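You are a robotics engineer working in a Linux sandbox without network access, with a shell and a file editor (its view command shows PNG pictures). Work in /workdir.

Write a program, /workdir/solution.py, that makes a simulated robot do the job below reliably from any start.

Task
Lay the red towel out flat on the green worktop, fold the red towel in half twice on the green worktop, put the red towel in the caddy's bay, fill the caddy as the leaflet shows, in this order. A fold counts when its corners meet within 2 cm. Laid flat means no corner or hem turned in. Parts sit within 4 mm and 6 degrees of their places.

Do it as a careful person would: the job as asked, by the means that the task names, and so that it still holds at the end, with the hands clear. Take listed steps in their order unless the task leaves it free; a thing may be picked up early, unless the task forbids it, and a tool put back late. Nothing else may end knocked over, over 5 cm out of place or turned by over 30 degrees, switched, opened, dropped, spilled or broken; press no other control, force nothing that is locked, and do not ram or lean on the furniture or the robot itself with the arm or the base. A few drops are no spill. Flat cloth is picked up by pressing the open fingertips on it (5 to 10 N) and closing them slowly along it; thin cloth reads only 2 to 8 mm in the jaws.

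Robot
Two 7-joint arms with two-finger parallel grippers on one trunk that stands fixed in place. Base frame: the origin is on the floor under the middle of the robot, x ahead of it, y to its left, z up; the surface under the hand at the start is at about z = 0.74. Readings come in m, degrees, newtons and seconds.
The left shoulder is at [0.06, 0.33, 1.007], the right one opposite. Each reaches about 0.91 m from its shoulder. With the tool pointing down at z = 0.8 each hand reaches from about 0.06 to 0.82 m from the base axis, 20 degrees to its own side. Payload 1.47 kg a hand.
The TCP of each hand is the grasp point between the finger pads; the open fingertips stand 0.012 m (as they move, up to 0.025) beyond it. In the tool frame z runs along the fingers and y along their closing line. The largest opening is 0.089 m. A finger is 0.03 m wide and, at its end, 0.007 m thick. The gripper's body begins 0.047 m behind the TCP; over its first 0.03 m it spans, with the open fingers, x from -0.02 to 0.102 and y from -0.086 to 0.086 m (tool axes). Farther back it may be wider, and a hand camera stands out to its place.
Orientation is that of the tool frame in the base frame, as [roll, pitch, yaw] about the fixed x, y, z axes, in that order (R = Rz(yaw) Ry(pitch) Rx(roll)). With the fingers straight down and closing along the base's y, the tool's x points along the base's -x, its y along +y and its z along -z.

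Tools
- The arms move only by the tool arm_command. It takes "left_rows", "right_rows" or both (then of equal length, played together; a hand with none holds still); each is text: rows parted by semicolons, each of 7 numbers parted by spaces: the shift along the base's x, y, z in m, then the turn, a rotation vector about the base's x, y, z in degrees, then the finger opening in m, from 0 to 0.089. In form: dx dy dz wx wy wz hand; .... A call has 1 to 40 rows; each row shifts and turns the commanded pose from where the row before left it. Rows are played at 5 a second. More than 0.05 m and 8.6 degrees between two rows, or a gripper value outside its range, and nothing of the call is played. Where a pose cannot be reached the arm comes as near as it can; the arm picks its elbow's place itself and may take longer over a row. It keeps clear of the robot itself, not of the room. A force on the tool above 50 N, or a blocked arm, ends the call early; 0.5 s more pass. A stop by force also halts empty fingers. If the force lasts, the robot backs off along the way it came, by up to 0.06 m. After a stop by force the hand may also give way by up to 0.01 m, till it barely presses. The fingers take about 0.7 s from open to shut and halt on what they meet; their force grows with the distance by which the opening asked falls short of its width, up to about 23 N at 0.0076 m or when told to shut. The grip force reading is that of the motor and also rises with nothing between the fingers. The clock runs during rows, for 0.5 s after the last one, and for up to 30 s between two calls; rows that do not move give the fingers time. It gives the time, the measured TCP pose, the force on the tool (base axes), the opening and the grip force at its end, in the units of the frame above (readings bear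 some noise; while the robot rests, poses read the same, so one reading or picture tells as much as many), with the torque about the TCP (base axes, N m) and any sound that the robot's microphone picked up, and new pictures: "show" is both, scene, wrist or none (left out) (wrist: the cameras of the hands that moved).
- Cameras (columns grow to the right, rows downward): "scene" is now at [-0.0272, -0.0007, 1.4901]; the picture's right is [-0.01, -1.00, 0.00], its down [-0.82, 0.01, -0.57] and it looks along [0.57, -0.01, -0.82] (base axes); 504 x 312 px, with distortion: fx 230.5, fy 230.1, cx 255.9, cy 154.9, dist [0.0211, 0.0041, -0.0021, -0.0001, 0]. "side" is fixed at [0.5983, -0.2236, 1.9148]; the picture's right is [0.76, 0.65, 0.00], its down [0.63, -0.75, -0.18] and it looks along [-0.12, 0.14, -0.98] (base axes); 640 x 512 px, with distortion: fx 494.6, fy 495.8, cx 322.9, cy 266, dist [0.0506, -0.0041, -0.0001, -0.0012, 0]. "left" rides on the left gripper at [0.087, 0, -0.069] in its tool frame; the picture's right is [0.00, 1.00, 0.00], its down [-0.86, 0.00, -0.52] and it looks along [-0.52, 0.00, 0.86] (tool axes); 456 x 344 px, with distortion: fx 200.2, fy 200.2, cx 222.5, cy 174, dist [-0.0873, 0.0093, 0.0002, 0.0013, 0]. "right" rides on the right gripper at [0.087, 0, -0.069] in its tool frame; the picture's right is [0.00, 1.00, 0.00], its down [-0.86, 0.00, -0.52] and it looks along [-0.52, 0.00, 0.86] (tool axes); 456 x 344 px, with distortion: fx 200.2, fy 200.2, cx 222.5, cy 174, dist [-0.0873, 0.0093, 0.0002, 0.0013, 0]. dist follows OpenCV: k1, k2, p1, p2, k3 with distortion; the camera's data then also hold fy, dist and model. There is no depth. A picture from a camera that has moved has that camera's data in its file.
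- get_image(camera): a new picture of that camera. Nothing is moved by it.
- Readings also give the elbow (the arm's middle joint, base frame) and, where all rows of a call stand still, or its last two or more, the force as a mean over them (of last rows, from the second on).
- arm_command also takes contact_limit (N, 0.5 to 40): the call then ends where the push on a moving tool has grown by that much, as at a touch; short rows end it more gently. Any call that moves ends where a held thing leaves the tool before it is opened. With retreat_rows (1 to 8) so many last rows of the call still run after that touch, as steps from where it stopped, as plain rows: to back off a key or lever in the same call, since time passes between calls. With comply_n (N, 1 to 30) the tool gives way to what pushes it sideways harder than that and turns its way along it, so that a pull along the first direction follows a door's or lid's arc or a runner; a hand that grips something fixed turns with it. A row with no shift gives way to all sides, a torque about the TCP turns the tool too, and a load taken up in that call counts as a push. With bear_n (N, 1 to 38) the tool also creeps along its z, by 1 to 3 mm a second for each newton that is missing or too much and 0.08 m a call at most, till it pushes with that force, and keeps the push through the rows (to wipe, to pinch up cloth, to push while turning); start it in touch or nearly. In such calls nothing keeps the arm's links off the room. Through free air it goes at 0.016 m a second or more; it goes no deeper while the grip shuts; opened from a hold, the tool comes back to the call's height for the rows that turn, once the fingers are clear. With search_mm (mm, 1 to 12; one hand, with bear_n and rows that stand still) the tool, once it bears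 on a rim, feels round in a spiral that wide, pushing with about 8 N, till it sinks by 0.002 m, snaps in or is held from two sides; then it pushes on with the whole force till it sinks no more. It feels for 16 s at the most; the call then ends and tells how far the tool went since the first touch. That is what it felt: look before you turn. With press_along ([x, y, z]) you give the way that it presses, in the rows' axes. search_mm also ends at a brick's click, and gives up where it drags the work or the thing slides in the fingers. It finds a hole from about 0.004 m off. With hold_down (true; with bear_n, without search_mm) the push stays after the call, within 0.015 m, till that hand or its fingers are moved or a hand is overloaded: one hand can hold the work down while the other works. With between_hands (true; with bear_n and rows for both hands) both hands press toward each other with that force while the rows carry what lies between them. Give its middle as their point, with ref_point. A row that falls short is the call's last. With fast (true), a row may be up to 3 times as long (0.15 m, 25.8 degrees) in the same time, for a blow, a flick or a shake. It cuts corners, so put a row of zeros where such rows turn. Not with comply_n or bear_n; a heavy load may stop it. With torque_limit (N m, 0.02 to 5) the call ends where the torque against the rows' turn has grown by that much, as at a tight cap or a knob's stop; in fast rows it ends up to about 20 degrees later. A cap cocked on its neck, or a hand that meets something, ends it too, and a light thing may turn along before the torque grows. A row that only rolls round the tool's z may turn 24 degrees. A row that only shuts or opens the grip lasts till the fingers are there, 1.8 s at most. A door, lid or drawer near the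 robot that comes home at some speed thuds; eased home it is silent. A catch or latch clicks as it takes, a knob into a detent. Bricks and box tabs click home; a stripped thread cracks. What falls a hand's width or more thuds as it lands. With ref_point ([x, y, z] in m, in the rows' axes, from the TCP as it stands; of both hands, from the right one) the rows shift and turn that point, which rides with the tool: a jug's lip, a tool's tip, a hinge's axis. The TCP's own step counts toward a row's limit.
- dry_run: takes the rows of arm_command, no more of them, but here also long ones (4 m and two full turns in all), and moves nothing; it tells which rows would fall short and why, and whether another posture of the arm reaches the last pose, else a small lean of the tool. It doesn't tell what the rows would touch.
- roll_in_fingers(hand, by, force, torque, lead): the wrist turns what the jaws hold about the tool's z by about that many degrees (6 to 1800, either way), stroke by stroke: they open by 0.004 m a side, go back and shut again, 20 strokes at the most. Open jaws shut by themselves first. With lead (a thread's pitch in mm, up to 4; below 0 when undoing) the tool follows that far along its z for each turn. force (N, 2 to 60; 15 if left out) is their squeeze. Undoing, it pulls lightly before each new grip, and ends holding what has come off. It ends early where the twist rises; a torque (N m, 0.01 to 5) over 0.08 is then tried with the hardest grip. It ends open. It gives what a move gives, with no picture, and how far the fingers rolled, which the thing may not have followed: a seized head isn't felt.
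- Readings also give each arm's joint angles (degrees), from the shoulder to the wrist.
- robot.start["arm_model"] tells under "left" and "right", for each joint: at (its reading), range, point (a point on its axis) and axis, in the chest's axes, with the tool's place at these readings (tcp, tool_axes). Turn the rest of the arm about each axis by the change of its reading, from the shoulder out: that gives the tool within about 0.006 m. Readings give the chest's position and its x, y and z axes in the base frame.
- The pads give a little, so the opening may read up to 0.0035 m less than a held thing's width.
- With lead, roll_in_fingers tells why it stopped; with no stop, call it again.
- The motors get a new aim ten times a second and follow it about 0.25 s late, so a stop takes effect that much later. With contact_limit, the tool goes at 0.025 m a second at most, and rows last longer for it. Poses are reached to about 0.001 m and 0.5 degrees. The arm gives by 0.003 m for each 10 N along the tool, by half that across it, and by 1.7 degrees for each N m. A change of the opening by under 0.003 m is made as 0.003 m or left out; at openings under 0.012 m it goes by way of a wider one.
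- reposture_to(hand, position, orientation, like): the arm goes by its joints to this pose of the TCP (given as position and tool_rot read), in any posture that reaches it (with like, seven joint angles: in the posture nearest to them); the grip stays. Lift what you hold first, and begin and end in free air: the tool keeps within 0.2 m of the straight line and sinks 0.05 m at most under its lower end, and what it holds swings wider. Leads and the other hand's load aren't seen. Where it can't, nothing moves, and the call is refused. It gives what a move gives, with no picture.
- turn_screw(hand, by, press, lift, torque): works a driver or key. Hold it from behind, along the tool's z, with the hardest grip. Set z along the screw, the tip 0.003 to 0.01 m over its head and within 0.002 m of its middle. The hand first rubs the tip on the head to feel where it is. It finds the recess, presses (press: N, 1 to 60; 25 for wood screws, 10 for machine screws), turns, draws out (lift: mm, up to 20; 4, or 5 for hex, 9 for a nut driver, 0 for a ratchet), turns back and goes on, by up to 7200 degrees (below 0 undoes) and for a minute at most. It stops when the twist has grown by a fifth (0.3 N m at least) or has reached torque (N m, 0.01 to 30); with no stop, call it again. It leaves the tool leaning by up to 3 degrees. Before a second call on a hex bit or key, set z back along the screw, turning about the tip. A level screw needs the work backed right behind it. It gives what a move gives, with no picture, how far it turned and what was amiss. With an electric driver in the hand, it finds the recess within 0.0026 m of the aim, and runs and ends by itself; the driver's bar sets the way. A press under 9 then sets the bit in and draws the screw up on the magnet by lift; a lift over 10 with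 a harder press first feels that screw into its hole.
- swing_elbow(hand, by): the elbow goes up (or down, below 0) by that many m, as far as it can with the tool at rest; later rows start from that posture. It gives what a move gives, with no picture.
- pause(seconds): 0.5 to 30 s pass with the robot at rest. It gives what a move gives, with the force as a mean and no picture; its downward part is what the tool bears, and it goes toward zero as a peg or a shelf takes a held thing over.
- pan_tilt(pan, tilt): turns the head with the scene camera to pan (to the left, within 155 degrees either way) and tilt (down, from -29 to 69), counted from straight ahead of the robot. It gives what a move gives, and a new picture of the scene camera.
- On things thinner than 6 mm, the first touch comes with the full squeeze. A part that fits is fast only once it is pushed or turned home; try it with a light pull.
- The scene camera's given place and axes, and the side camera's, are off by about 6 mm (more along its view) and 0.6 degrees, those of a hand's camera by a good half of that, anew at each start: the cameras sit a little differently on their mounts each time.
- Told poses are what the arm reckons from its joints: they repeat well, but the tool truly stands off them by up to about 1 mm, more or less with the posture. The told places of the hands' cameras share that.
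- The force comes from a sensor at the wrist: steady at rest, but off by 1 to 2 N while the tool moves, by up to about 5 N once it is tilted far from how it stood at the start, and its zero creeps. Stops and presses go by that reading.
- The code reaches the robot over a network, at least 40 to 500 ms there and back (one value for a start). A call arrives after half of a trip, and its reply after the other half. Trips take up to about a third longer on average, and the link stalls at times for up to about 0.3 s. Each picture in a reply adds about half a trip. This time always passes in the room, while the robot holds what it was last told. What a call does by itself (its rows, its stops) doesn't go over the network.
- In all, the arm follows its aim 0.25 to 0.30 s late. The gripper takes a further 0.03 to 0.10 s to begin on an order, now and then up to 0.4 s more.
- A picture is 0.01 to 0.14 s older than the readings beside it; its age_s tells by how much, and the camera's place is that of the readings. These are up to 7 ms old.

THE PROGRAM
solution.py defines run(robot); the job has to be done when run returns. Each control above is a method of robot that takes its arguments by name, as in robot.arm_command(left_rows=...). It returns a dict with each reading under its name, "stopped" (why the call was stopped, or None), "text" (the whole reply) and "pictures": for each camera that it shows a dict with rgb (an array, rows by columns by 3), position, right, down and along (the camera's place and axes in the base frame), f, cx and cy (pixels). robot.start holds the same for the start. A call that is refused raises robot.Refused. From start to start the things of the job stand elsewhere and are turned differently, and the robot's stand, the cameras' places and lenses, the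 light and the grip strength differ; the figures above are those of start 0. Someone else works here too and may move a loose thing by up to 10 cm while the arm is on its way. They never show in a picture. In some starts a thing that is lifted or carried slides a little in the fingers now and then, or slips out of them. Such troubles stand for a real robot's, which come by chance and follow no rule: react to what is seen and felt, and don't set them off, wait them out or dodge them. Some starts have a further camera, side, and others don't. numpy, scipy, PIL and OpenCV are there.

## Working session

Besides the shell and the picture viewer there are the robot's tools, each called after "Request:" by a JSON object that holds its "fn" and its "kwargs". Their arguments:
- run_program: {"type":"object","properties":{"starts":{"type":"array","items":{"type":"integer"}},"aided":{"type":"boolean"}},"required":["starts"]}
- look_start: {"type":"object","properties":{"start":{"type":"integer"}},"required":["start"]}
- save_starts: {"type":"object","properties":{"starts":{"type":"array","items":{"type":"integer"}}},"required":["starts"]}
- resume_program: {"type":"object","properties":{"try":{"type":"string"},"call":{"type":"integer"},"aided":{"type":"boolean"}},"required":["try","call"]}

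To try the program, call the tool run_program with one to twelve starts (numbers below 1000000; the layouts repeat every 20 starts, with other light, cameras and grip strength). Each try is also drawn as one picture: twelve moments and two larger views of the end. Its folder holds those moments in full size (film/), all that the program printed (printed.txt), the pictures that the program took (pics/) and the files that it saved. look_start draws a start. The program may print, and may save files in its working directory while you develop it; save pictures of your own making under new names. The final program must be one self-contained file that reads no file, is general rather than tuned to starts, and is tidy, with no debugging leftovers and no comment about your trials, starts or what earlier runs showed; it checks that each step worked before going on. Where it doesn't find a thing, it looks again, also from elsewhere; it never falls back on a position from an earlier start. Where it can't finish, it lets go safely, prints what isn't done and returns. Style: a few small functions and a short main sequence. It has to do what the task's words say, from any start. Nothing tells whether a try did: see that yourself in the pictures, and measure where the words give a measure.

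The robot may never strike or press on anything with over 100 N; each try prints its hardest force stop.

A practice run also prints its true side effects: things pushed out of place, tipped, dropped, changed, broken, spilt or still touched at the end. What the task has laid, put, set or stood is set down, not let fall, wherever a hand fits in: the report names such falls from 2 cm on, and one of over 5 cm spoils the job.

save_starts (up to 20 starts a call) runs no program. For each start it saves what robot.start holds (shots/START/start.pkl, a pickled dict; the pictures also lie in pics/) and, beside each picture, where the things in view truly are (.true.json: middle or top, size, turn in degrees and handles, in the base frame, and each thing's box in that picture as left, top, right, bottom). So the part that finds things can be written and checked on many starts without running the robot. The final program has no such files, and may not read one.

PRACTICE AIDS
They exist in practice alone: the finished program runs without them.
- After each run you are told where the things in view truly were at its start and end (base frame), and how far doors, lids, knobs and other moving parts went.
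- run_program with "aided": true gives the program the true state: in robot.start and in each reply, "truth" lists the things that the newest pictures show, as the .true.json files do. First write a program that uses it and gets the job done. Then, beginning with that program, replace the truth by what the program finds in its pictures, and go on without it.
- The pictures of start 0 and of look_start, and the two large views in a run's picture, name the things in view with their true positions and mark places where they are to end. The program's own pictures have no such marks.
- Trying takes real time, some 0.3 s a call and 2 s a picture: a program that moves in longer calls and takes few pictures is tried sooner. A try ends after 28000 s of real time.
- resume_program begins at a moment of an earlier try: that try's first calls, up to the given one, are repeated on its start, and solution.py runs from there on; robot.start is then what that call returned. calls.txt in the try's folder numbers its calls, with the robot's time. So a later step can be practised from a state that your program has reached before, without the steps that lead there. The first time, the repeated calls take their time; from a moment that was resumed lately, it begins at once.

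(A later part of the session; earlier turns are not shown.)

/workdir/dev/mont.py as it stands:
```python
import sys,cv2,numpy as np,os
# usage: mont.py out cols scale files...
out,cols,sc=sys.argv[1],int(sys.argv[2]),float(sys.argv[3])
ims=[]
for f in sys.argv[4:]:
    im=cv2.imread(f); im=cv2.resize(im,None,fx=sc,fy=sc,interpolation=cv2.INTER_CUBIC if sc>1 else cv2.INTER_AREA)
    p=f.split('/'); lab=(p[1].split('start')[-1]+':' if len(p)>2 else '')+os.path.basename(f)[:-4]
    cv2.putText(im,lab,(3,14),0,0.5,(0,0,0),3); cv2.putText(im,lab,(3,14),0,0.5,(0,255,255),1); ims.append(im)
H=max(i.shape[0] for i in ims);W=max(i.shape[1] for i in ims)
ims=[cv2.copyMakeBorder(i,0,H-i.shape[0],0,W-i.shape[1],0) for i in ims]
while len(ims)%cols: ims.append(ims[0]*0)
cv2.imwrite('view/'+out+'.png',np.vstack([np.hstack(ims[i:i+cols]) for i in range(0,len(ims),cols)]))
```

Request:
{"fn": "run_program", "kwargs": {"starts": [0,20], "aided": true}}

```text
start 0: the program ran to its end; ended at 66 s after 31 calls; force stops 0; side effects: none; picture: runs/004_start0/film.png
truly, at the start (base frame, m): red towel middle [0.486, 0.391, 0.755], its own corners [[0.424, 0.437, 0.741], [0.395, 0.29, 0.742], [0.565, 0.272, 0.741], [0.647, 0.469, 0.741]], 37% lying open; green worktop top [0.56, 0.0, 0.74], turned 90.0 degrees; caddy's bay top [0.453, -0.216, 0.746], turned -96.0 degrees; barbecue caddy middle [0.45, -0.25, 0.757], turned -96.0 degrees; ketchup bottle middle [0.454, -0.467, 0.818], turned -83.0 degrees; mustard bottle middle [0.458, -0.546, 0.818], turned -80.0 degrees; salt pot middle [0.379, -0.552, 0.781], turned 153.0 degrees; pepper pot middle [0.361, -0.473, 0.781], turned -17.0 degrees; leaflet middle [0.729, -0.312, 0.873], turned -90.0 degrees
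truly, at the end (base frame, m): red towel middle [0.476, 0.389, 0.755], its own corners [[0.395, 0.438, 0.741], [0.368, 0.324, 0.75], [0.563, 0.268, 0.741], [0.647, 0.469, 0.741]], 39% lying open; green worktop top [0.56, 0.0, 0.74], turned 90.0 degrees; caddy's bay top [0.453, -0.216, 0.746], turned -96.0 degrees; barbecue caddy middle [0.45, -0.25, 0.757], turned -96.0 degrees; ketchup bottle middle [0.454, -0.467, 0.818], turned -83.0 degrees; mustard bottle middle [0.458, -0.546, 0.818], turned -80.0 degrees; salt pot middle [0.379, -0.552, 0.781], turned 153.0 degrees; pepper pot middle [0.361, -0.473, 0.781], turned -17.0 degrees; leaflet middle [0.729, -0.312, 0.873], turned -90.0 degrees
l {'centre': [0.483, 0.388, 0.755], 'corners': [[0.386, 0.297, 0.755], [0.565, 0.264, 0.753], [0.647, 0.469, 0.741], [0.353, 0.428, 0.748]], 'top_z': 0.795, 'own_corners': [[0.413, 0.436, 0.741], [0.39, 0.306, 0.765], [0.565, 0.272, 0.741], [0.647, 0.469, 0.741]], 'lies_open': 0.37}
t=38.4 real 11.4 rows 6 l [0.4155 0.3293 0.8128] F[-0.2, 0.0, -0.3] w0.0033 
pic left 1.9
  towel {'centre': [0.482, 0.389, 0.76], 'corners': [[0.389, 0.295, 0.801], [0.565, 0.264, 0.753], [0.647, 0.469, 0.741], [0.352, 0.431, 0.748]], 'top_z': 0.81, 'own_corners': [[0.413, 0.436, 0.741], [0.388, 0.306, 0.81], [0.565, 0.272, 0.741], [0.647, 0.469, 0.741]], 'lies_open': 0.36}
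t=40.3 real 6.7 rows 3 l [0.4159 0.3281 0.7681] F[-0.1, 0.2, 0.8] w0.0033 
t=41.8 real 5.3 rows 1 l [0.4157 0.3278 0.7683] F[-0.1, 0.1, 0.1] w0.0601 
t=43.0 real 6.5 rows 2 l [0.4162 0.3288 0.8464] F[-0.1, 0.2, 0.1] w0.0601 
pic scene 1.3
  towel {'centre': [0.481, 0.389, 0.755], 'corners': [[0.366, 0.306, 0.745], [0.565, 0.264, 0.754], [0.647, 0.469, 0.741], [0.35, 0.428, 0.747]], 'top_z': 0.794, 'own_corners': [[0.41, 0.437, 0.741], [0.369, 0.32, 0.754], [0.565, 0.272, 0.741], [0.647, 0.469, 0.741]], 'lies_open': 0.38}
--- 0.025 0.06 135
t=46.8 real 5.8 rows 12 l [0.3871 0.3348 0.7852] F[0.0, 0.2, 0.2] w0.0601 
t=48.8 real 9.0 rows 3 l [0.3879 0.3362 0.764 ] F[-0.1, -0.3, 2.5] w0.0605 stopped in row 3 (left hand): the force on the tool changed by as much as was asked; the commanded pose now lies on the row's line, as far along as the tool got
t=58.7 real 40.7 rows 11 l [0.389  0.3364 0.7671] F[-0.7, 0.0, 6.9] w0.0035 
pic left 2.4
  towel {'centre': [0.474, 0.385, 0.754], 'corners': [[0.358, 0.353, 0.755], [0.556, 0.257, 0.748], [0.647, 0.469, 0.741], [0.335, 0.42, 0.747]], 'top_z': 0.791, 'own_corners': [[0.396, 0.428, 0.741], [0.38, 0.34, 0.741], [0.563, 0.269, 0.741], [0.647, 0.469, 0.741]], 'lies_open': 0.39}
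t=61.2 real 9.5 rows 6 l [0.3876 0.3361 0.8136] F[-0.1, 0.0, 0.1] w0.0035 
pic left 2.0
  towel {'centre': [0.473, 0.386, 0.76], 'corners': [[0.357, 0.349, 0.802], [0.556, 0.257, 0.748], [0.647, 0.469, 0.741], [0.338, 0.43, 0.751]], 'top_z': 0.808, 'own_corners': [[0.396, 0.427, 0.741], [0.377, 0.331, 0.783], [0.563, 0.269, 0.741], [0.647, 0.469, 0.741]], 'lies_open': 0.39}
t=63.1 real 5.6 rows 3 l [0.3886 0.3362 0.7691] F[0.0, 0.1, 0.1] w0.0035 
t=64.5 real 4.8 rows 1 l [0.3885 0.3362 0.7692] F[-0.1, 0.1, -0.2] w0.0596 
t=65.8 real 5.0 rows 2 l [0.3892 0.336  0.8468] F[-0.2, 0.0, -0.3] w0.0596

start 20: the program ran to its end; ended at 66 s after 31 calls; force stops 0; side effects: none; picture: runs/004_start20/film.png
truly, at the start (base frame, m): red towel middle [0.486, 0.391, 0.755], its own corners [[0.424, 0.437, 0.741], [0.395, 0.29, 0.742], [0.565, 0.272, 0.741], [0.647, 0.469, 0.741]], 37% lying open; green worktop top [0.56, 0.0, 0.74], turned 90.0 degrees; caddy's bay top [0.453, -0.216, 0.746], turned -96.0 degrees; barbecue caddy middle [0.45, -0.25, 0.757], turned -96.0 degrees; ketchup bottle middle [0.454, -0.467, 0.818], turned -83.0 degrees; mustard bottle middle [0.458, -0.546, 0.818], turned -80.0 degrees; salt pot middle [0.379, -0.552, 0.781], turned 153.0 degrees; pepper pot middle [0.361, -0.473, 0.781], turned -17.0 degrees; leaflet middle [0.729, -0.312, 0.873], turned -90.0 degrees
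truly, at the end (base frame, m): red towel middle [0.478, 0.389, 0.755], its own corners [[0.406, 0.441, 0.741], [0.391, 0.331, 0.76], [0.563, 0.269, 0.741], [0.647, 0.469, 0.741]], 39% lying open; green worktop top [0.56, 0.0, 0.74], turned 90.0 degrees; caddy's bay top [0.453, -0.216, 0.746], turned -96.0 degrees; barbecue caddy middle [0.45, -0.25, 0.757], turned -96.0 degrees; ketchup bottle middle [0.454, -0.467, 0.818], turned -83.0 degrees; mustard bottle middle [0.458, -0.546, 0.818], turned -80.0 degrees; salt pot middle [0.379, -0.552, 0.781], turned 153.0 degrees; pepper pot middle [0.361, -0.473, 0.781], turned -17.0 degrees; leaflet middle [0.729, -0.312, 0.873], turned -90.0 degrees
'centre': [0.482, 0.388, 0.755], 'corners': [[0.385, 0.311, 0.754], [0.565, 0.264, 0.754], [0.647, 0.469, 0.741], [0.353, 0.431, 0.748]], 'top_z': 0.795, 'own_corners': [[0.413, 0.436, 0.741], [0.41, 0.323, 0.765], [0.565, 0.272, 0.741], [0.647, 0.469, 0.741]], 'lies_open': 0.36}
t=41.5 real 12.3 rows 6 l [0.4145 0.3287 0.8137] F[-0.1, 0.2, -0.4] w0.0025 
pic left 2.2
  towel {'centre': [0.482, 0.39, 0.761], 'corners': [[0.383, 0.314, 0.801], [0.565, 0.264, 0.753], [0.647, 0.469, 0.741], [0.351, 0.43, 0.745]], 'top_z': 0.817, 'own_corners': [[0.413, 0.436, 0.741], [0.408, 0.324, 0.812], [0.565, 0.272, 0.741], [0.647, 0.469, 0.741]], 'lies_open': 0.35}
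t=43.7 real 7.7 rows 3 l [0.4161 0.3275 0.7685] F[-0.1, 0.0, 0.3] w0.0025 
t=45.3 real 7.4 rows 1 l [0.416  0.3276 0.7687] F[0.0, 0.0, 0.1] w0.0596 
t=46.7 real 5.5 rows 2 l [0.4157 0.3286 0.8462] F[0.1, 0.3, 0.1] w0.0596 
pic scene 2.3
  towel {'centre': [0.48, 0.39, 0.756], 'corners': [[0.368, 0.304, 0.744], [0.565, 0.264, 0.754], [0.647, 0.469, 0.741], [0.351, 0.432, 0.746]], 'top_z': 0.794, 'own_corners': [[0.412, 0.437, 0.741], [0.376, 0.321, 0.759], [0.565, 0.272, 0.741], [0.647, 0.469, 0.741]], 'lies_open': 0.38}
--- 0.025 0.06 135
t=50.8 real 6.7 rows 12 l [0.3963 0.3367 0.7847] F[-0.1, 0.0, 0.0] w0.0596 
t=53.0 real 6.9 rows 2 l [0.3952 0.3366 0.7634] F[-0.1, -0.2, 2.1] w0.0596 stopped in row 2 (left hand): the force on the tool changed by as much as was asked; the commanded pose now lies on the row's line, as far along as the tool got
t=57.4 real 16.5 rows 11 l [0.3971 0.3373 0.767 ] F[0.8, 0.2, 6.4] w0.0045 
pic left 2.9
  towel {'centre': [0.476, 0.385, 0.755], 'corners': [[0.361, 0.341, 0.75], [0.557, 0.257, 0.746], [0.647, 0.469, 0.741], [0.351, 0.435, 0.748]], 'top_z': 0.796, 'own_corners': [[0.411, 0.434, 0.741], [0.393, 0.34, 0.755], [0.563, 0.269, 0.741], [0.647, 0.469, 0.741]], 'lies_open': 0.38}
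t=60.3 real 12.2 rows 6 l [0.3947 0.3375 0.8141] F[0.1, -0.1, -0.3] w0.0036 
pic left 3.1
  towel {'centre': [0.475, 0.387, 0.76], 'corners': [[0.359, 0.342, 0.798], [0.557, 0.257, 0.746], [0.647, 0.469, 0.741], [0.354, 0.444, 0.751]], 'top_z': 0.816, 'own_corners': [[0.411, 0.433, 0.741], [0.391, 0.34, 0.802], [0.563, 0.269, 0.741], [0.647, 0.469, 0.741]], 'lies_open': 0.37}
t=62.6 real 8.0 rows 3 l [0.3973 0.3367 0.7685] F[0.0, 0.1, 0.3] w0.0036 
t=64.3 real 6.9 rows 1 l [0.3971 0.3368 0.7686] F[0.0, 0.1, -0.1] w0.0605 
t=65.7 real 4.9 rows 2 l [0.3968 0.3369 0.8472] F[-0.4, -0.1, -0.4] w0.0605
```

```bash
cd /workdir; ls runs; cut -c1-160 runs/004_start0/printed.txt | grep -v towel| grep -v ^pic;  python3 dev/mont.py a 3 1.2 $(ls runs/004_start0/pics/*left.png | tail -n +2)
```

```text
002_start8
003_start0
004_start0
004_start20
t=2.4 real 3.5 rows 8 l [0.5004 0.38   1.0001] F[0.1, 0.3, -0.1] w0.0889 
--- 0.02 0.04 45
t=5.1 real 3.7 rows 7 l [0.41   0.3027 0.7848] F[-0.8, 0.0, -0.1] w0.0405 
t=7.1 real 5.5 rows 2 l [0.4102 0.3029 0.7662] F[-0.1, 0.2, 1.4] w0.0405 stopped in row 2 (left hand): the force on the tool changed by as much as was asked; th
t=15.4 real 46.5 rows 8 l [0.4115 0.3032 0.7672] F[-0.9, 0.4, 7.0] w0.0079 
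t=17.9 real 12.9 rows 6 l [0.4096 0.303  0.8145] F[-0.2, 0.3, -0.3] w0.0053 
t=19.8 real 7.6 rows 3 l [0.412  0.3031 0.7698] F[-0.2, 0.2, 2.0] w0.0053 
t=21.2 real 5.3 rows 1 l [0.4119 0.3033 0.7685] F[-0.1, -0.2, 0.0] w0.0392 
t=22.6 real 5.3 rows 2 l [0.4109 0.303  0.8477] F[-0.1, 0.4, 0.1] w0.0396 
--- 0.035 0.06 45
t=24.5 real 2.1 rows 2 l [0.415  0.3289 0.785 ] F[0.1, 0.1, -0.1] w0.0596 
t=26.2 real 5.9 rows 3 l [0.4154 0.3295 0.7727] F[-0.4, -0.1, 0.3] w0.0596 stopped in row 2 (left hand): the force on the tool changed by as much as was asked; 
t=35.9 real 39.1 rows 11 l [0.4162 0.3282 0.7664] F[0.1, 0.6, 6.6] w0.0035 
t=38.4 real 11.4 rows 6 l [0.4155 0.3293 0.8128] F[-0.2, 0.0, -0.3] w0.0033 
t=40.3 real 6.7 rows 3 l [0.4159 0.3281 0.7681] F[-0.1, 0.2, 0.8] w0.0033 
t=41.8 real 5.3 rows 1 l [0.4157 0.3278 0.7683] F[-0.1, 0.1, 0.1] w0.0601 
t=43.0 real 6.5 rows 2 l [0.4162 0.3288 0.8464] F[-0.1, 0.2, 0.1] w0.0601 
--- 0.025 0.06 135
t=46.8 real 5.8 rows 12 l [0.3871 0.3348 0.7852] F[0.0, 0.2, 0.2] w0.0601 
t=48.8 real 9.0 rows 3 l [0.3879 0.3362 0.764 ] F[-0.1, -0.3, 2.5] w0.0605 stopped in row 3 (left hand): the force on the tool changed by as much as was asked; 
t=58.7 real 40.7 rows 11 l [0.389  0.3364 0.7671] F[-0.7, 0.0, 6.9] w0.0035 
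t=61.2 real 9.5 rows 6 l [0.3876 0.3361 0.8136] F[-0.1, 0.0, 0.1] w0.0035 
t=63.1 real 5.6 rows 3 l [0.3886 0.3362 0.7691] F[0.0, 0.1, 0.1] w0.0035 
t=64.5 real 4.8 rows 1 l [0.3885 0.3362 0.7692] F[-0.1, 0.1, -0.2] w0.0596 
t=65.8 real 5.0 rows 2 l [0.3892 0.336  0.8468] F[-0.2, 0.0, -0.3] w0.0596 
```

View /workdir/view/a.png

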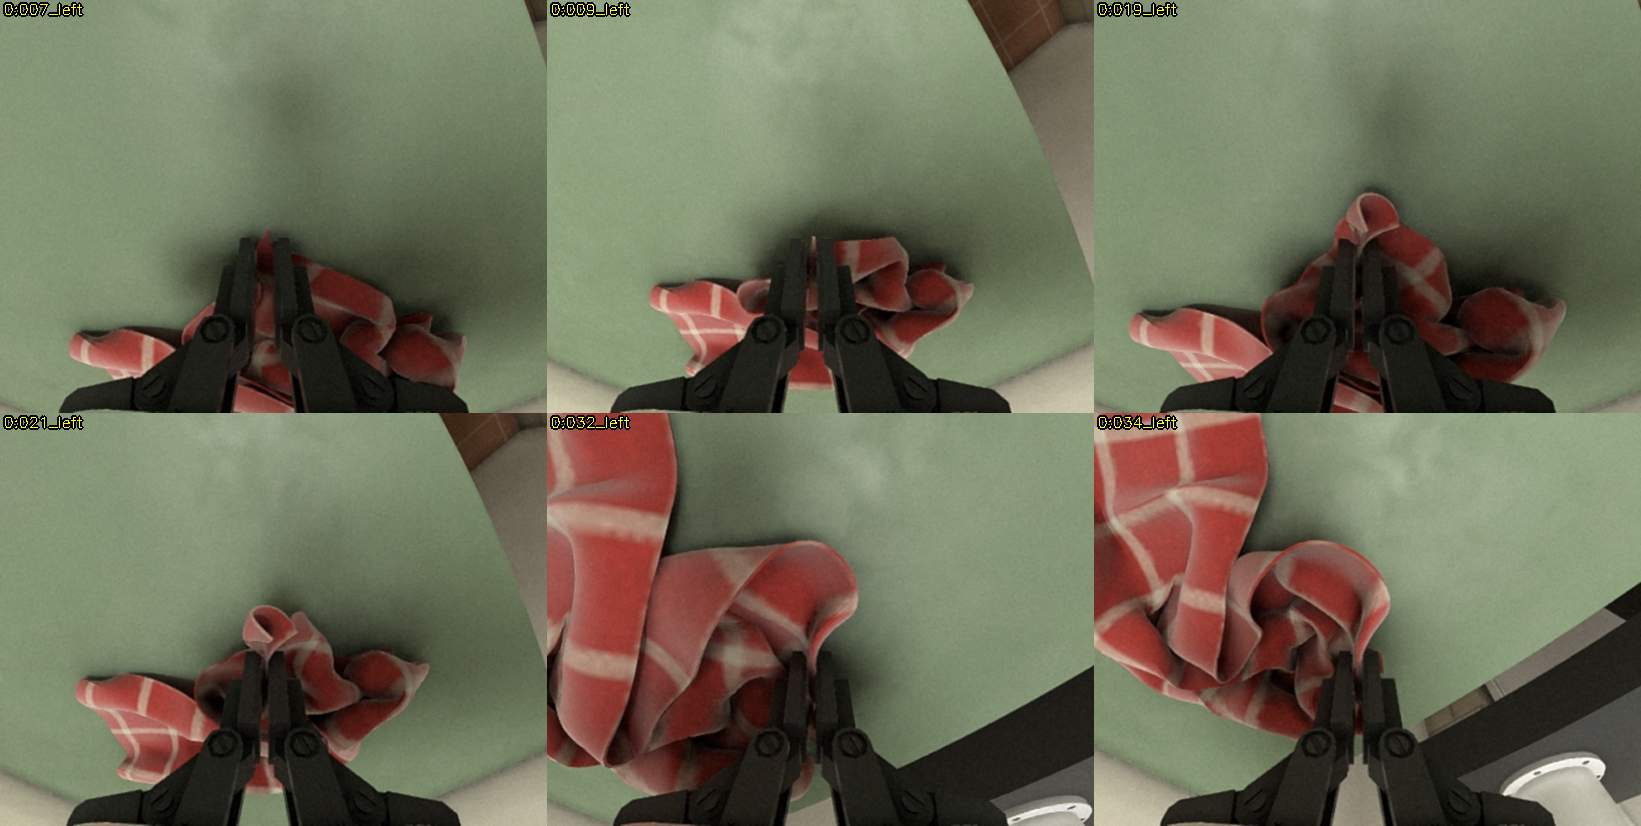

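```bash
cd /workdir; cat > dev/lib1.py <<'EOF'
import numpy as np, cv2, time, pickle, json
from scipy.spatial.transform import Rotation as Rot
np.set_printoptions(precision=3, suppress=True, linewidth=200)
OPEN=0.089
HANDS=('left','right')
SHOULDER={'left':np.array([0.06,0.33,1.007]),'right':np.array([0.06,-0.33,1.007])}
def log(*a):
    with open('log.txt','a') as f: print(*a,file=f)
def unit(a): return np.array([np.cos(np.radians(a)),np.sin(np.radians(a))])
def bearing(v): return np.degrees(np.arctan2(v[1],v[0]))
def wrap(a,m=360.): return (a+m/2)%m-m/2
def attitude(p):
    return Rot.from_rotvec([p[5],-p[4],0],degrees=True)*Rot.from_euler('xz',[180,p[3]],degrees=True)
class Bot:
    def __init__(s,robot):
        s.robot=robot; s.r=robot.start; s.n=0; s.towel=None
        s.grip={h:(0.0 if s.r[h+'_finger_force']>8 else min(OPEN,s.r[h+'_grip_width'])) for h in HANDS}
        s.note(s.r)
    def note(s,r):
        for t in r.get('truth') or []:
            if t['name']=='red towel': s.towel=t
            s.__dict__.setdefault('things',{})[t['name']]=t
    def pose(s,h):
        R=Rot.from_euler('xyz',s.r[h+'_tool_rot'],degrees=True); z=R.apply([0,0,1])
        lean=z[:2]/max(1e-9,np.hypot(*z[:2]))*np.degrees(np.arccos(np.clip(-z[2],-1,1)))
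        b=bearing((Rot.from_rotvec([-lean[1],lean[0],0],degrees=True)*R).apply([1,0,0]))
        p=np.array(s.r[h+'_position'])
        guess=bearing(p-SHOULDER[h])+s.r[h+'_joint angles'][6]*(1 if h=='left' else -1)
        return np.array([*p,guess+wrap(b-guess),*lean,s.grip[h]])
    def P(s,h,xyz=None,b=None,lean=None,w=None,d=None,base=None):
        p=(s.pose(h) if base is None else base).copy()
        if xyz is not None: p[:len(xyz)]=xyz
        if d is not None: p[:3]+=d
        if b is not None: p[3]=b
        if lean is not None: p[4:6]=lean
        if w is not None: p[6]=w
        return p
    def go(s,step=0.045,turn=8.0,hold=0,n=1,**kw):
        paths={h:np.vstack([s.pose(h),kw.pop(h)]) for h in HANDS if h in kw}
        rows={h:[] for h in paths}
        for i in range(len(next(iter(paths.values())))-1):
            N=n
            for p in paths.values():
                d=p[i+1]-p[i]
                N=max(N,int(np.ceil(np.linalg.norm(d[:3])/step-1e-6)),int(np.ceil((abs(d[3])+np.hypot(*d[4:6]))/turn)))
            for h,p in paths.items():
                q=np.linspace(p[i],p[i+1],N+1)
                rows[h]+=[[*(b[:3]-a[:3]),*(attitude(b)*attitude(a).inv()).as_rotvec(degrees=True),b[6]] for a,b in zip(q,q[1:])]
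        for h in rows: rows[h]+=[[0]*6+[rows[h][-1][6]]]*hold
        return s.play(rows,**kw)
    def play(s,rows,**kw):
        N=len(next(iter(rows.values())))
        for a in range(0,N,40):
            t=time.time(); t0=s.r['time_s']
            s.r=s.robot.arm_command(**{h+'_rows':';'.join(' '.join(f'{v:.5f}' for v in r) for r in rr[a:a+40]) for h,rr in rows.items()},**kw)
            s.n+=1
            for h in rows: s.grip[h]=rows[h][a:a+40][-1][6]
            short=[l[:110] for l in s.r['text'].split('\n') if 'out of reach' in l or 'sound' in l or 'clear of' in l]
            log(f"#{s.n} t={s.r['time_s']:.1f} ({s.r['time_s']-t0:.1f}/{time.time()-t:.0f}s) r{N}",*[f"{h[0].upper()} {s.pose(h)[:3]} {s.pose(h)[3:6].round().astype(int)} F{s.r[h+'_force']} w{s.r[h+'_grip_width']} j{np.round(s.r[h+'_joint angles']).astype(int)}" for h in rows],(s.r['stopped'] or '')[:70],*short)
            if s.r['stopped']: break
        return s.r
    def pic(s,cam,name=None):
        r=s.robot.get_image(camera=cam); s.n+=1
        s.note(r); p=r['pictures'][cam]
        if name:
            pickle.dump({'pic':p,'truth':r.get('truth'),'r':{k:v for k,v in s.r.items() if k not in('pictures','arm_model')}},open(f'{name}.pkl','wb'))
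            cv2.imwrite(f'{name}.png',p['rgb'][...,::-1])
        if s.towel: log(f'#{s.n} pic',cam,name,s.towel['own_corners'],s.towel['lies_open'])
        return p
def pinch(b,spots,w0=0.05,force=7,dw=0.007,z0=0.785):
    """spots: hand -> (xy, bearing)"""
    b.go(**{h:[b.P(h,[*p,z0+0.06],be,(0,0),w0),b.P(h,[*p,z0],be,(0,0),w0)] for h,(p,be) in spots.items()})
    b.go(**{h:b.P(h,[*p,0.768]) for h,(p,be) in spots.items()},step=0.01)
    ws=list(np.arange(w0-dw,0.0125,-dw))
    b.play({h:[[0]*6+[w] for w in [w0,w0]+ws+[0,0]] for h in spots},bear_n=force)
EOF
cat > dev/e3.py <<'EOF'
def run(robot):
    b=Bot(robot); T=b.things
    tx,ty,_=T['green worktop']['top']; c=np.array(b.towel['centre']); k=np.array(T['barbecue caddy']['centre'])
    L,R='left','right'
    b.go(left=[b.P(L,d=[0,0,0.0]),b.P(L,[c[0]-0.08,c[1],1.03],0,(15,0))],right=[b.P(R,[*b.pose(R)[:2],1.1]),b.P(R,[k[0]-0.1,k[1]-0.12,1.1],0,(20,0))])
    b.pic(L,'t0'); b.pic(R,'c0')
    b.go(left=b.P(L,[c[0]-0.09,c[1],0.9],0,(20,0)),right=b.P(R,[k[0]-0.08,k[1]-0.05,0.99],0,(20,0)))
    b.pic(L,'t1'); b.pic(R,'c1')
    b.go(left=b.P(L,[c[0],c[1]+0.09,0.9],-90,(0,-20)),right=b.P(R,[k[0]-0.02,k[1]-0.2,1.0],-90,(0,-20)))
    b.pic(L,'t2'); b.pic(R,'c2')
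    own=np.array(b.towel['own_corners']); out=np.array(b.towel['corners'])
    sc=[np.linalg.norm(out-o,axis=1).min()+(o[2]-0.741) for o in own]
    i=int(np.argmin(sc)); o=own[i]; v=c[:2]-o[:2]; v/=np.linalg.norm(v)
    p=o[:2]+0.024*v; az=bearing(p-SHOULDER[L][:2])
    be=az+wrap(bearing(-v)-az,180)
    log('corner',i,sc)
    b.go(right=b.P(R,[k[0]-0.1,k[1]-0.05,1.1],0,(0,0)))
    pinch(b,{L:(p,be)})
    b.pic(L,'g0')
    b.go(left=[b.P(L,d=[0,0,0.1]),b.P(L,[tx-0.12,0.3,1.32])],hold=5)
    b.pic('scene','h0'); b.pic('side','h1')
    b.go(left=[b.P(L,[tx-0.12,0.42,1.22]),b.P(L,[tx-0.12,0.25,0.92]),b.P(L,[tx-0.12,0.1,0.8]),b.P(L,[tx-0.12,0.03,0.78])],step=0.03)
    b.go(left=[b.P(L,w=0.05),b.P(L,d=[0,0,0.1],w=0.05),b.P(L,[tx-0.2,0.27,1.0],0,(15,0),OPEN)])
    b.pic(L,'d0')
    print('done')
EOF
cat dev/lib1.py dev/e3.py > solution.py
```

```text
(no output)
```

Request:
{"fn": "run_program", "kwargs": {"starts": [0,1,4,7,8,10], "aided": true}}

```text
start 0: the program ran to its end; ended at 51 s after 20 calls; force stops 0; side effects: none; picture: runs/005_start0/film.png
truly, at the start (base frame, m): red towel middle [0.486, 0.391, 0.755], its own corners [[0.424, 0.437, 0.741], [0.395, 0.29, 0.742], [0.565, 0.272, 0.741], [0.647, 0.469, 0.741]], 37% lying open; green worktop top [0.56, 0.0, 0.74], turned 90.0 degrees; caddy's bay top [0.453, -0.216, 0.746], turned -96.0 degrees; barbecue caddy middle [0.45, -0.25, 0.757], turned -96.0 degrees; ketchup bottle middle [0.454, -0.467, 0.818], turned -83.0 degrees; mustard bottle middle [0.458, -0.546, 0.818], turned -80.0 degrees; salt pot middle [0.379, -0.552, 0.781], turned 153.0 degrees; pepper pot middle [0.361, -0.473, 0.781], turned -17.0 degrees; leaflet middle [0.729, -0.312, 0.873], turned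 -90.0 degrees
truly, at the end (base frame, m): red towel middle [0.405, 0.22, 0.751], its own corners [[0.426, 0.365, 0.741], [0.358, 0.346, 0.741], [0.46, 0.229, 0.741], [0.459, 0.016, 0.751]], 40% lying open; green worktop top [0.56, 0.0, 0.74], turned 90.0 degrees; caddy's bay top [0.453, -0.216, 0.746], turned -96.0 degrees; barbecue caddy middle [0.45, -0.25, 0.757], turned -96.0 degrees; ketchup bottle middle [0.454, -0.467, 0.818], turned -83.0 degrees; mustard bottle middle [0.458, -0.546, 0.818], turned -80.0 degrees; salt pot middle [0.379, -0.552, 0.781], turned 153.0 degrees; pepper pot middle [0.361, -0.473, 0.781], turned -17.0 degrees
done

start 1: the program ran to its end; ended at 41 s after 20 calls; force stops 0; side effects: none; picture: runs/005_start1/film.png
truly, at the start (base frame, m): red towel middle [0.628, 0.329, 0.759], its own corners [[0.579, 0.387, 0.741], [0.555, 0.257, 0.746], [0.681, 0.203, 0.741], [0.742, 0.36, 0.741]], 29% lying open; green worktop top [0.66, -0.05, 0.74], turned 90.0 degrees; caddy's bay top [0.537, -0.288, 0.746], turned -91.0 degrees; barbecue caddy middle [0.537, -0.322, 0.757], turned -91.0 degrees; ketchup bottle middle [0.461, -0.665, 0.818], turned 3.0 degrees; mustard bottle middle [0.409, -0.532, 0.818], turned -59.0 degrees; salt pot middle [0.645, -0.568, 0.781], turned 0.0 degrees; pepper pot middle [0.558, -0.551, 0.781], turned 126.0 degrees
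truly, at the end (base frame, m): red towel middle [0.548, 0.176, 0.752], its own corners [[0.546, 0.277, 0.741], [0.6, 0.363, 0.743], [0.571, 0.258, 0.755], [0.573, 0.043, 0.757]], 31% lying open; green worktop top [0.66, -0.05, 0.74], turned 90.0 degrees; caddy's bay top [0.537, -0.288, 0.746], turned -91.0 degrees; barbecue caddy middle [0.537, -0.322, 0.757], turned -91.0 degrees; ketchup bottle middle [0.461, -0.665, 0.818], turned 3.0 degrees; mustard bottle middle [0.409, -0.532, 0.818], turned -59.0 degrees; salt pot middle [0.645, -0.568, 0.781], turned 0.0 degrees; pepper pot middle [0.558, -0.551, 0.781], turned 126.0 degrees
done

start 4: the program ran to its end; ended at 44 s after 20 calls; force stops 0; side effects: none; picture: runs/005_start4/film.png
truly, at the start (base frame, m): red towel middle [0.388, 0.388, 0.757], its own corners [[0.362, 0.458, 0.741], [0.262, 0.346, 0.741], [0.398, 0.252, 0.741], [0.566, 0.396, 0.741]], 37% lying open; green worktop top [0.46, 0.0, 0.74], turned 90.0 degrees; caddy's bay top [0.352, -0.199, 0.746], turned -82.0 degrees; barbecue caddy middle [0.357, -0.233, 0.757], turned -82.0 degrees; ketchup bottle middle [0.325, -0.621, 0.818], turned 20.0 degrees; mustard bottle middle [0.445, -0.474, 0.818], turned 52.0 degrees; salt pot middle [0.445, -0.58, 0.781], turned 120.0 degrees; pepper pot middle [0.325, -0.516, 0.781], turned -9.0 degrees; leaflet middle [0.634, -0.34, 0.873], turned -90.0 degrees
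truly, at the end (base frame, m): red towel middle [0.371, 0.237, 0.75], its own corners [[0.381, 0.268, 0.742], [0.335, 0.004, 0.741], [0.29, 0.303, 0.744], [0.421, 0.407, 0.741]], 45% lying open; green worktop top [0.46, 0.0, 0.74], turned 90.0 degrees; caddy's bay top [0.352, -0.199, 0.746], turned -82.0 degrees; barbecue caddy middle [0.357, -0.233, 0.757], turned -82.0 degrees; ketchup bottle middle [0.325, -0.621, 0.818], turned 20.0 degrees; mustard bottle middle [0.445, -0.474, 0.818], turned 52.0 degrees; salt pot middle [0.445, -0.58, 0.781], turned 120.0 degrees; pepper pot middle [0.325, -0.516, 0.781], turned -9.0 degrees
done

start 7: the program ran to its end; ended at 41 s after 20 calls; force stops 0; side effects: none; picture: runs/005_start7/film.png
truly, at the start (base frame, m): red towel middle [0.484, 0.405, 0.76], its own corners [[0.425, 0.471, 0.741], [0.392, 0.336, 0.752], [0.519, 0.285, 0.741], [0.594, 0.481, 0.741]], 29% lying open; green worktop top [0.46, 0.05, 0.74], turned 90.0 degrees; caddy's bay top [0.34, -0.209, 0.746], turned -91.0 degrees; barbecue caddy middle [0.339, -0.243, 0.757], turned -91.0 degrees; ketchup bottle middle [0.371, -0.457, 0.818], turned 166.0 degrees; mustard bottle middle [0.236, -0.434, 0.818], turned 91.0 degrees; salt pot middle [0.444, -0.472, 0.781], turned 55.0 degrees; pepper pot middle [0.329, -0.525, 0.781], turned 179.0 degrees; leaflet middle [0.608, -0.285, 0.873], turned -89.0 degrees
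truly, at the end (base frame, m): red towel middle [0.301, 0.214, 0.751], its own corners [[0.359, 0.309, 0.741], [0.26, 0.345, 0.743], [0.366, 0.265, 0.743], [0.367, -0.007, 0.755]], 43% lying open; green worktop top [0.46, 0.05, 0.74], turned 90.0 degrees; caddy's bay top [0.34, -0.209, 0.746], turned -91.0 degrees; barbecue caddy middle [0.339, -0.243, 0.757], turned -91.0 degrees; ketchup bottle middle [0.371, -0.457, 0.818], turned 166.0 degrees; mustard bottle middle [0.236, -0.434, 0.818], turned 91.0 degrees; salt pot middle [0.444, -0.472, 0.781], turned 55.0 degrees; pepper pot middle [0.329, -0.525, 0.781], turned 179.0 degrees
done

start 8: the program ran to its end; ended at 44 s after 20 calls; force stops 0; side effects: none; picture: runs/005_start8/film.png
truly, at the start (base frame, m): red towel middle [0.552, 0.279, 0.759], its own corners [[0.498, 0.333, 0.741], [0.463, 0.2, 0.741], [0.589, 0.159, 0.741], [0.71, 0.315, 0.741]], 30% lying open; green worktop top [0.61, -0.1, 0.74], turned 90.0 degrees; caddy's bay top [0.525, -0.334, 0.746], turned -180.0 degrees; barbecue caddy middle [0.491, -0.335, 0.757], turned -180.0 degrees; ketchup bottle middle [0.471, -0.525, 0.818], turned -9.0 degrees; mustard bottle middle [0.595, -0.568, 0.818], turned 14.0 degrees; salt pot middle [0.638, -0.655, 0.781], turned 160.0 degrees; pepper pot middle [0.428, -0.629, 0.781], turned 45.0 degrees
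truly, at the end (base frame, m): red towel middle [0.509, 0.25, 0.751], its own corners [[0.488, 0.307, 0.76], [0.471, 0.04, 0.753], [0.506, 0.392, 0.747], [0.563, 0.365, 0.741]], 36% lying open; green worktop top [0.61, -0.1, 0.74], turned 90.0 degrees; caddy's bay top [0.525, -0.334, 0.746], turned -180.0 degrees; barbecue caddy middle [0.491, -0.335, 0.757], turned -180.0 degrees; ketchup bottle middle [0.471, -0.525, 0.818], turned -9.0 degrees; mustard bottle middle [0.595, -0.568, 0.818], turned 14.0 degrees; salt pot middle [0.638, -0.655, 0.781], turned 160.0 degrees; pepper pot middle [0.428, -0.629, 0.781], turned 45.0 degrees
done

start 10: the program ran to its end; ended at 41 s after 20 calls; force stops 0; side effects: none; picture: runs/005_start10/film.png
truly, at the start (base frame, m): red towel middle [0.553, 0.316, 0.758], its own corners [[0.49, 0.349, 0.741], [0.478, 0.201, 0.742], [0.646, 0.228, 0.741], [0.682, 0.421, 0.741]], 33% lying open; green worktop top [0.61, -0.1, 0.74], turned 90.0 degrees; caddy's bay top [0.501, -0.291, 0.746], turned -94.0 degrees; barbecue caddy middle [0.498, -0.325, 0.757], turned -94.0 degrees; ketchup bottle middle [0.406, -0.661, 0.818], turned 102.0 degrees; mustard bottle middle [0.494, -0.584, 0.818], turned -156.0 degrees; salt pot middle [0.634, -0.575, 0.781], turned -107.0 degrees; pepper pot middle [0.655, -0.66, 0.781], turned -117.0 degrees
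truly, at the end (base frame, m): red towel middle [0.447, 0.218, 0.751], its own corners [[0.51, 0.283, 0.741], [0.386, 0.334, 0.741], [0.468, 0.258, 0.743], [0.509, 0.006, 0.751]], 36% lying open; green worktop top [0.61, -0.1, 0.74], turned 90.0 degrees; caddy's bay top [0.501, -0.291, 0.746], turned -94.0 degrees; barbecue caddy middle [0.498, -0.325, 0.757], turned -94.0 degrees; ketchup bottle middle [0.406, -0.661, 0.818], turned 102.0 degrees; mustard bottle middle [0.494, -0.584, 0.818], turned -156.0 degrees; salt pot middle [0.634, -0.575, 0.781], turned -107.0 degrees; pepper pot middle [0.655, -0.66, 0.781], turned -117.0 degrees
done
```

```bash
cd /workdir; ls runs runs/005_start0; cat runs/005_start0/log.txt; grep -h "h0" runs/005_*/log.txt
```

```text
runs:
002_start8
003_start0
004_start0
004_start20
005_start0
005_start1
005_start10
005_start4
005_start7
005_start8

runs/005_start0:
c0.pkl
c0.png
c1.pkl
c1.png
c2.pkl
c2.png
calls.txt
d0.pkl
d0.png
film
film.png
g0.pkl
g0.png
h0.pkl
h0.png
h1.pkl
h1.png
log.txt
pics
printed.txt
solution.py
t0.pkl
t0.png
t1.pkl
t1.png
t2.pkl
t2.png
#1 t=6.6 (6.6/8s) r29 L [0.407 0.391 1.03 ] [ 0 15  0] F[0.0, 0.2, 0.0] w0.0889 j[-12 -37   0 144   4  59 -13] R [ 0.349 -0.368  1.1  ] [ 0 20  0] F[0.2, 0.3, -0.2] w0.0889 j[  9 -55 -11 143 -10  72   3] 
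#2 pic left t0 [[0.424, 0.437, 0.741], [0.395, 0.29, 0.742], [0.565, 0.272, 0.741], [0.647, 0.469, 0.741]] 0.37
#3 pic right c0 [[0.424, 0.437, 0.741], [0.395, 0.29, 0.742], [0.565, 0.272, 0.741], [0.647, 0.469, 0.741]] 0.37
#4 t=9.1 (2.5/2s) r3 L [0.396 0.391 0.9  ] [ 0 20  0] F[-0.4, 0.3, -0.1] w0.0889 j[-10 -34  -2 166   6  28 -17] R [ 0.369 -0.301  0.99 ] [ 0 20  0] F[-0.1, -0.4, 0.1] w0.0889 j[ 11 -51  -4 159  -7  52  12] 
#5 pic left t1 [[0.424, 0.437, 0.741], [0.395, 0.29, 0.742], [0.565, 0.272, 0.741], [0.647, 0.469, 0.741]] 0.37
#6 pic right c1 [[0.424, 0.437, 0.741], [0.395, 0.29, 0.742], [0.565, 0.272, 0.741], [0.647, 0.469, 0.741]] 0.37
#7 t=14.1 (5.0/5s) r15 L [0.486 0.481 0.901] [-90   0 -20] F[-0.2, 0.3, 0.1] w0.0889 j[   3    9  -32  119   25   66 -132] R [ 0.43  -0.45   1.001] [-90   0 -20] F[-0.2, -0.2, 0.6] w0.0889 j[-22 -20  13 134 -17  64  88] 
#8 pic left t2 [[0.424, 0.437, 0.741], [0.395, 0.29, 0.742], [0.565, 0.272, 0.741], [0.647, 0.469, 0.741]] 0.37
#9 pic right c2 [[0.424, 0.437, 0.741], [0.395, 0.29, 0.742], [0.565, 0.272, 0.741], [0.647, 0.469, 0.741]] 0.37
corner 3 [np.float64(0.06060528029800704), np.float64(0.0010000000000000009), np.float64(0.01442220510185597), np.float64(0.0)]
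#10 t=18.6 (4.5/5s) r14 R [ 0.35  -0.301  1.1  ] [0 0 0] F[0.0, 0.0, -0.1] w0.0889 j[  5 -36   0 127   0  89   5] 
#11 t=23.4 (4.8/6s) r19 L [0.625 0.459 0.783] [26  0  0] F[0.0, 0.1, -0.1] w0.0499 j[ 19  41 -38 100  32  50  -7] 
#12 t=24.6 (1.2/3s) r2 L [0.626 0.459 0.769] [26  0  0] F[-0.2, 0.2, -0.1] w0.0499 j[ 18  43 -37 100  33  49  -7] 
#13 t=33.1 (8.5/31s) r9 L [0.628 0.458 0.766] [26  0  0] F[-0.2, -1.4, 6.2] w0.004 j[ 18  43 -36  99  33  48  -8] 
#14 pic left g0 [[0.424, 0.437, 0.741], [0.395, 0.29, 0.742], [0.565, 0.272, 0.741], [0.648, 0.47, 0.741]] 0.37
#15 t=38.4 (5.3/25s) r20 L [0.437 0.3   1.315] [26  0  0] F[-0.2, 0.2, -0.5] w0.0024 j[ 38   5 -39  49   4 127  28] 
#16 pic scene h0 [[0.438, 0.283, 0.92], [0.342, 0.277, 0.826], [0.395, 0.313, 1.028], [0.458, 0.311, 1.289]] 0.14
#17 pic side h1 [[0.43, 0.287, 0.922], [0.366, 0.295, 0.823], [0.404, 0.317, 1.027], [0.458, 0.311, 1.289]] 0.13
#18 t=45.9 (7.5/35s) r28 L [0.44  0.029 0.78 ] [26  0  0] F[-0.1, 0.5, 0.1] w0.0024 j[ 55  21 -16 125  10  35  57] 
#19 t=50.1 (4.2/10s) r11 L [0.36 0.27 1.  ] [ 0 15  0] F[0.0, 0.2, 0.0] w0.0889 j[ 43 -52 -23 153 -27  65  35] 
#20 pic left d0 [[0.426, 0.365, 0.741], [0.358, 0.346, 0.741], [0.46, 0.229, 0.741], [0.459, 0.016, 0.751]] 0.4
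#16 pic scene h0 [[0.438, 0.283, 0.92], [0.342, 0.277, 0.826], [0.395, 0.313, 1.028], [0.458, 0.311, 1.289]] 0.14
#16 pic scene h0 [[0.551, 0.274, 0.902], [0.513, 0.276, 0.803], [0.568, 0.353, 0.976], [0.591, 0.329, 1.218]] 0.11
#16 pic scene h0 [[0.512, 0.27, 0.908], [0.415, 0.287, 0.809], [0.461, 0.322, 1.013], [0.509, 0.317, 1.276]] 0.14
#16 pic scene h0 [[0.374, 0.294, 1.067], [0.322, 0.294, 1.309], [0.344, 0.307, 0.923], [0.424, 0.309, 0.834]] 0.15
#16 pic scene h0 [[0.37, 0.294, 0.94], [0.242, 0.268, 0.838], [0.352, 0.328, 1.022], [0.354, 0.323, 1.291]] 0.14
#16 pic scene h0 [[0.501, 0.337, 0.995], [0.468, 0.282, 1.27], [0.509, 0.282, 0.913], [0.538, 0.267, 0.805]] 0.11
```

```bash
cd /workdir; python3 dev/mont.py a 4 1.0 $(for s in 0 1 4 7 8 10; do echo runs/005_start$s/t1.png runs/005_start$s/d0.png; done); python3 dev/mont.py b 3 1.1 runs/005_start{0,1,7}/h0.png runs/005_start0/c{0,1,2}.png runs/005_start8/c{0,1,2}.png
```

```text
(no output)
```

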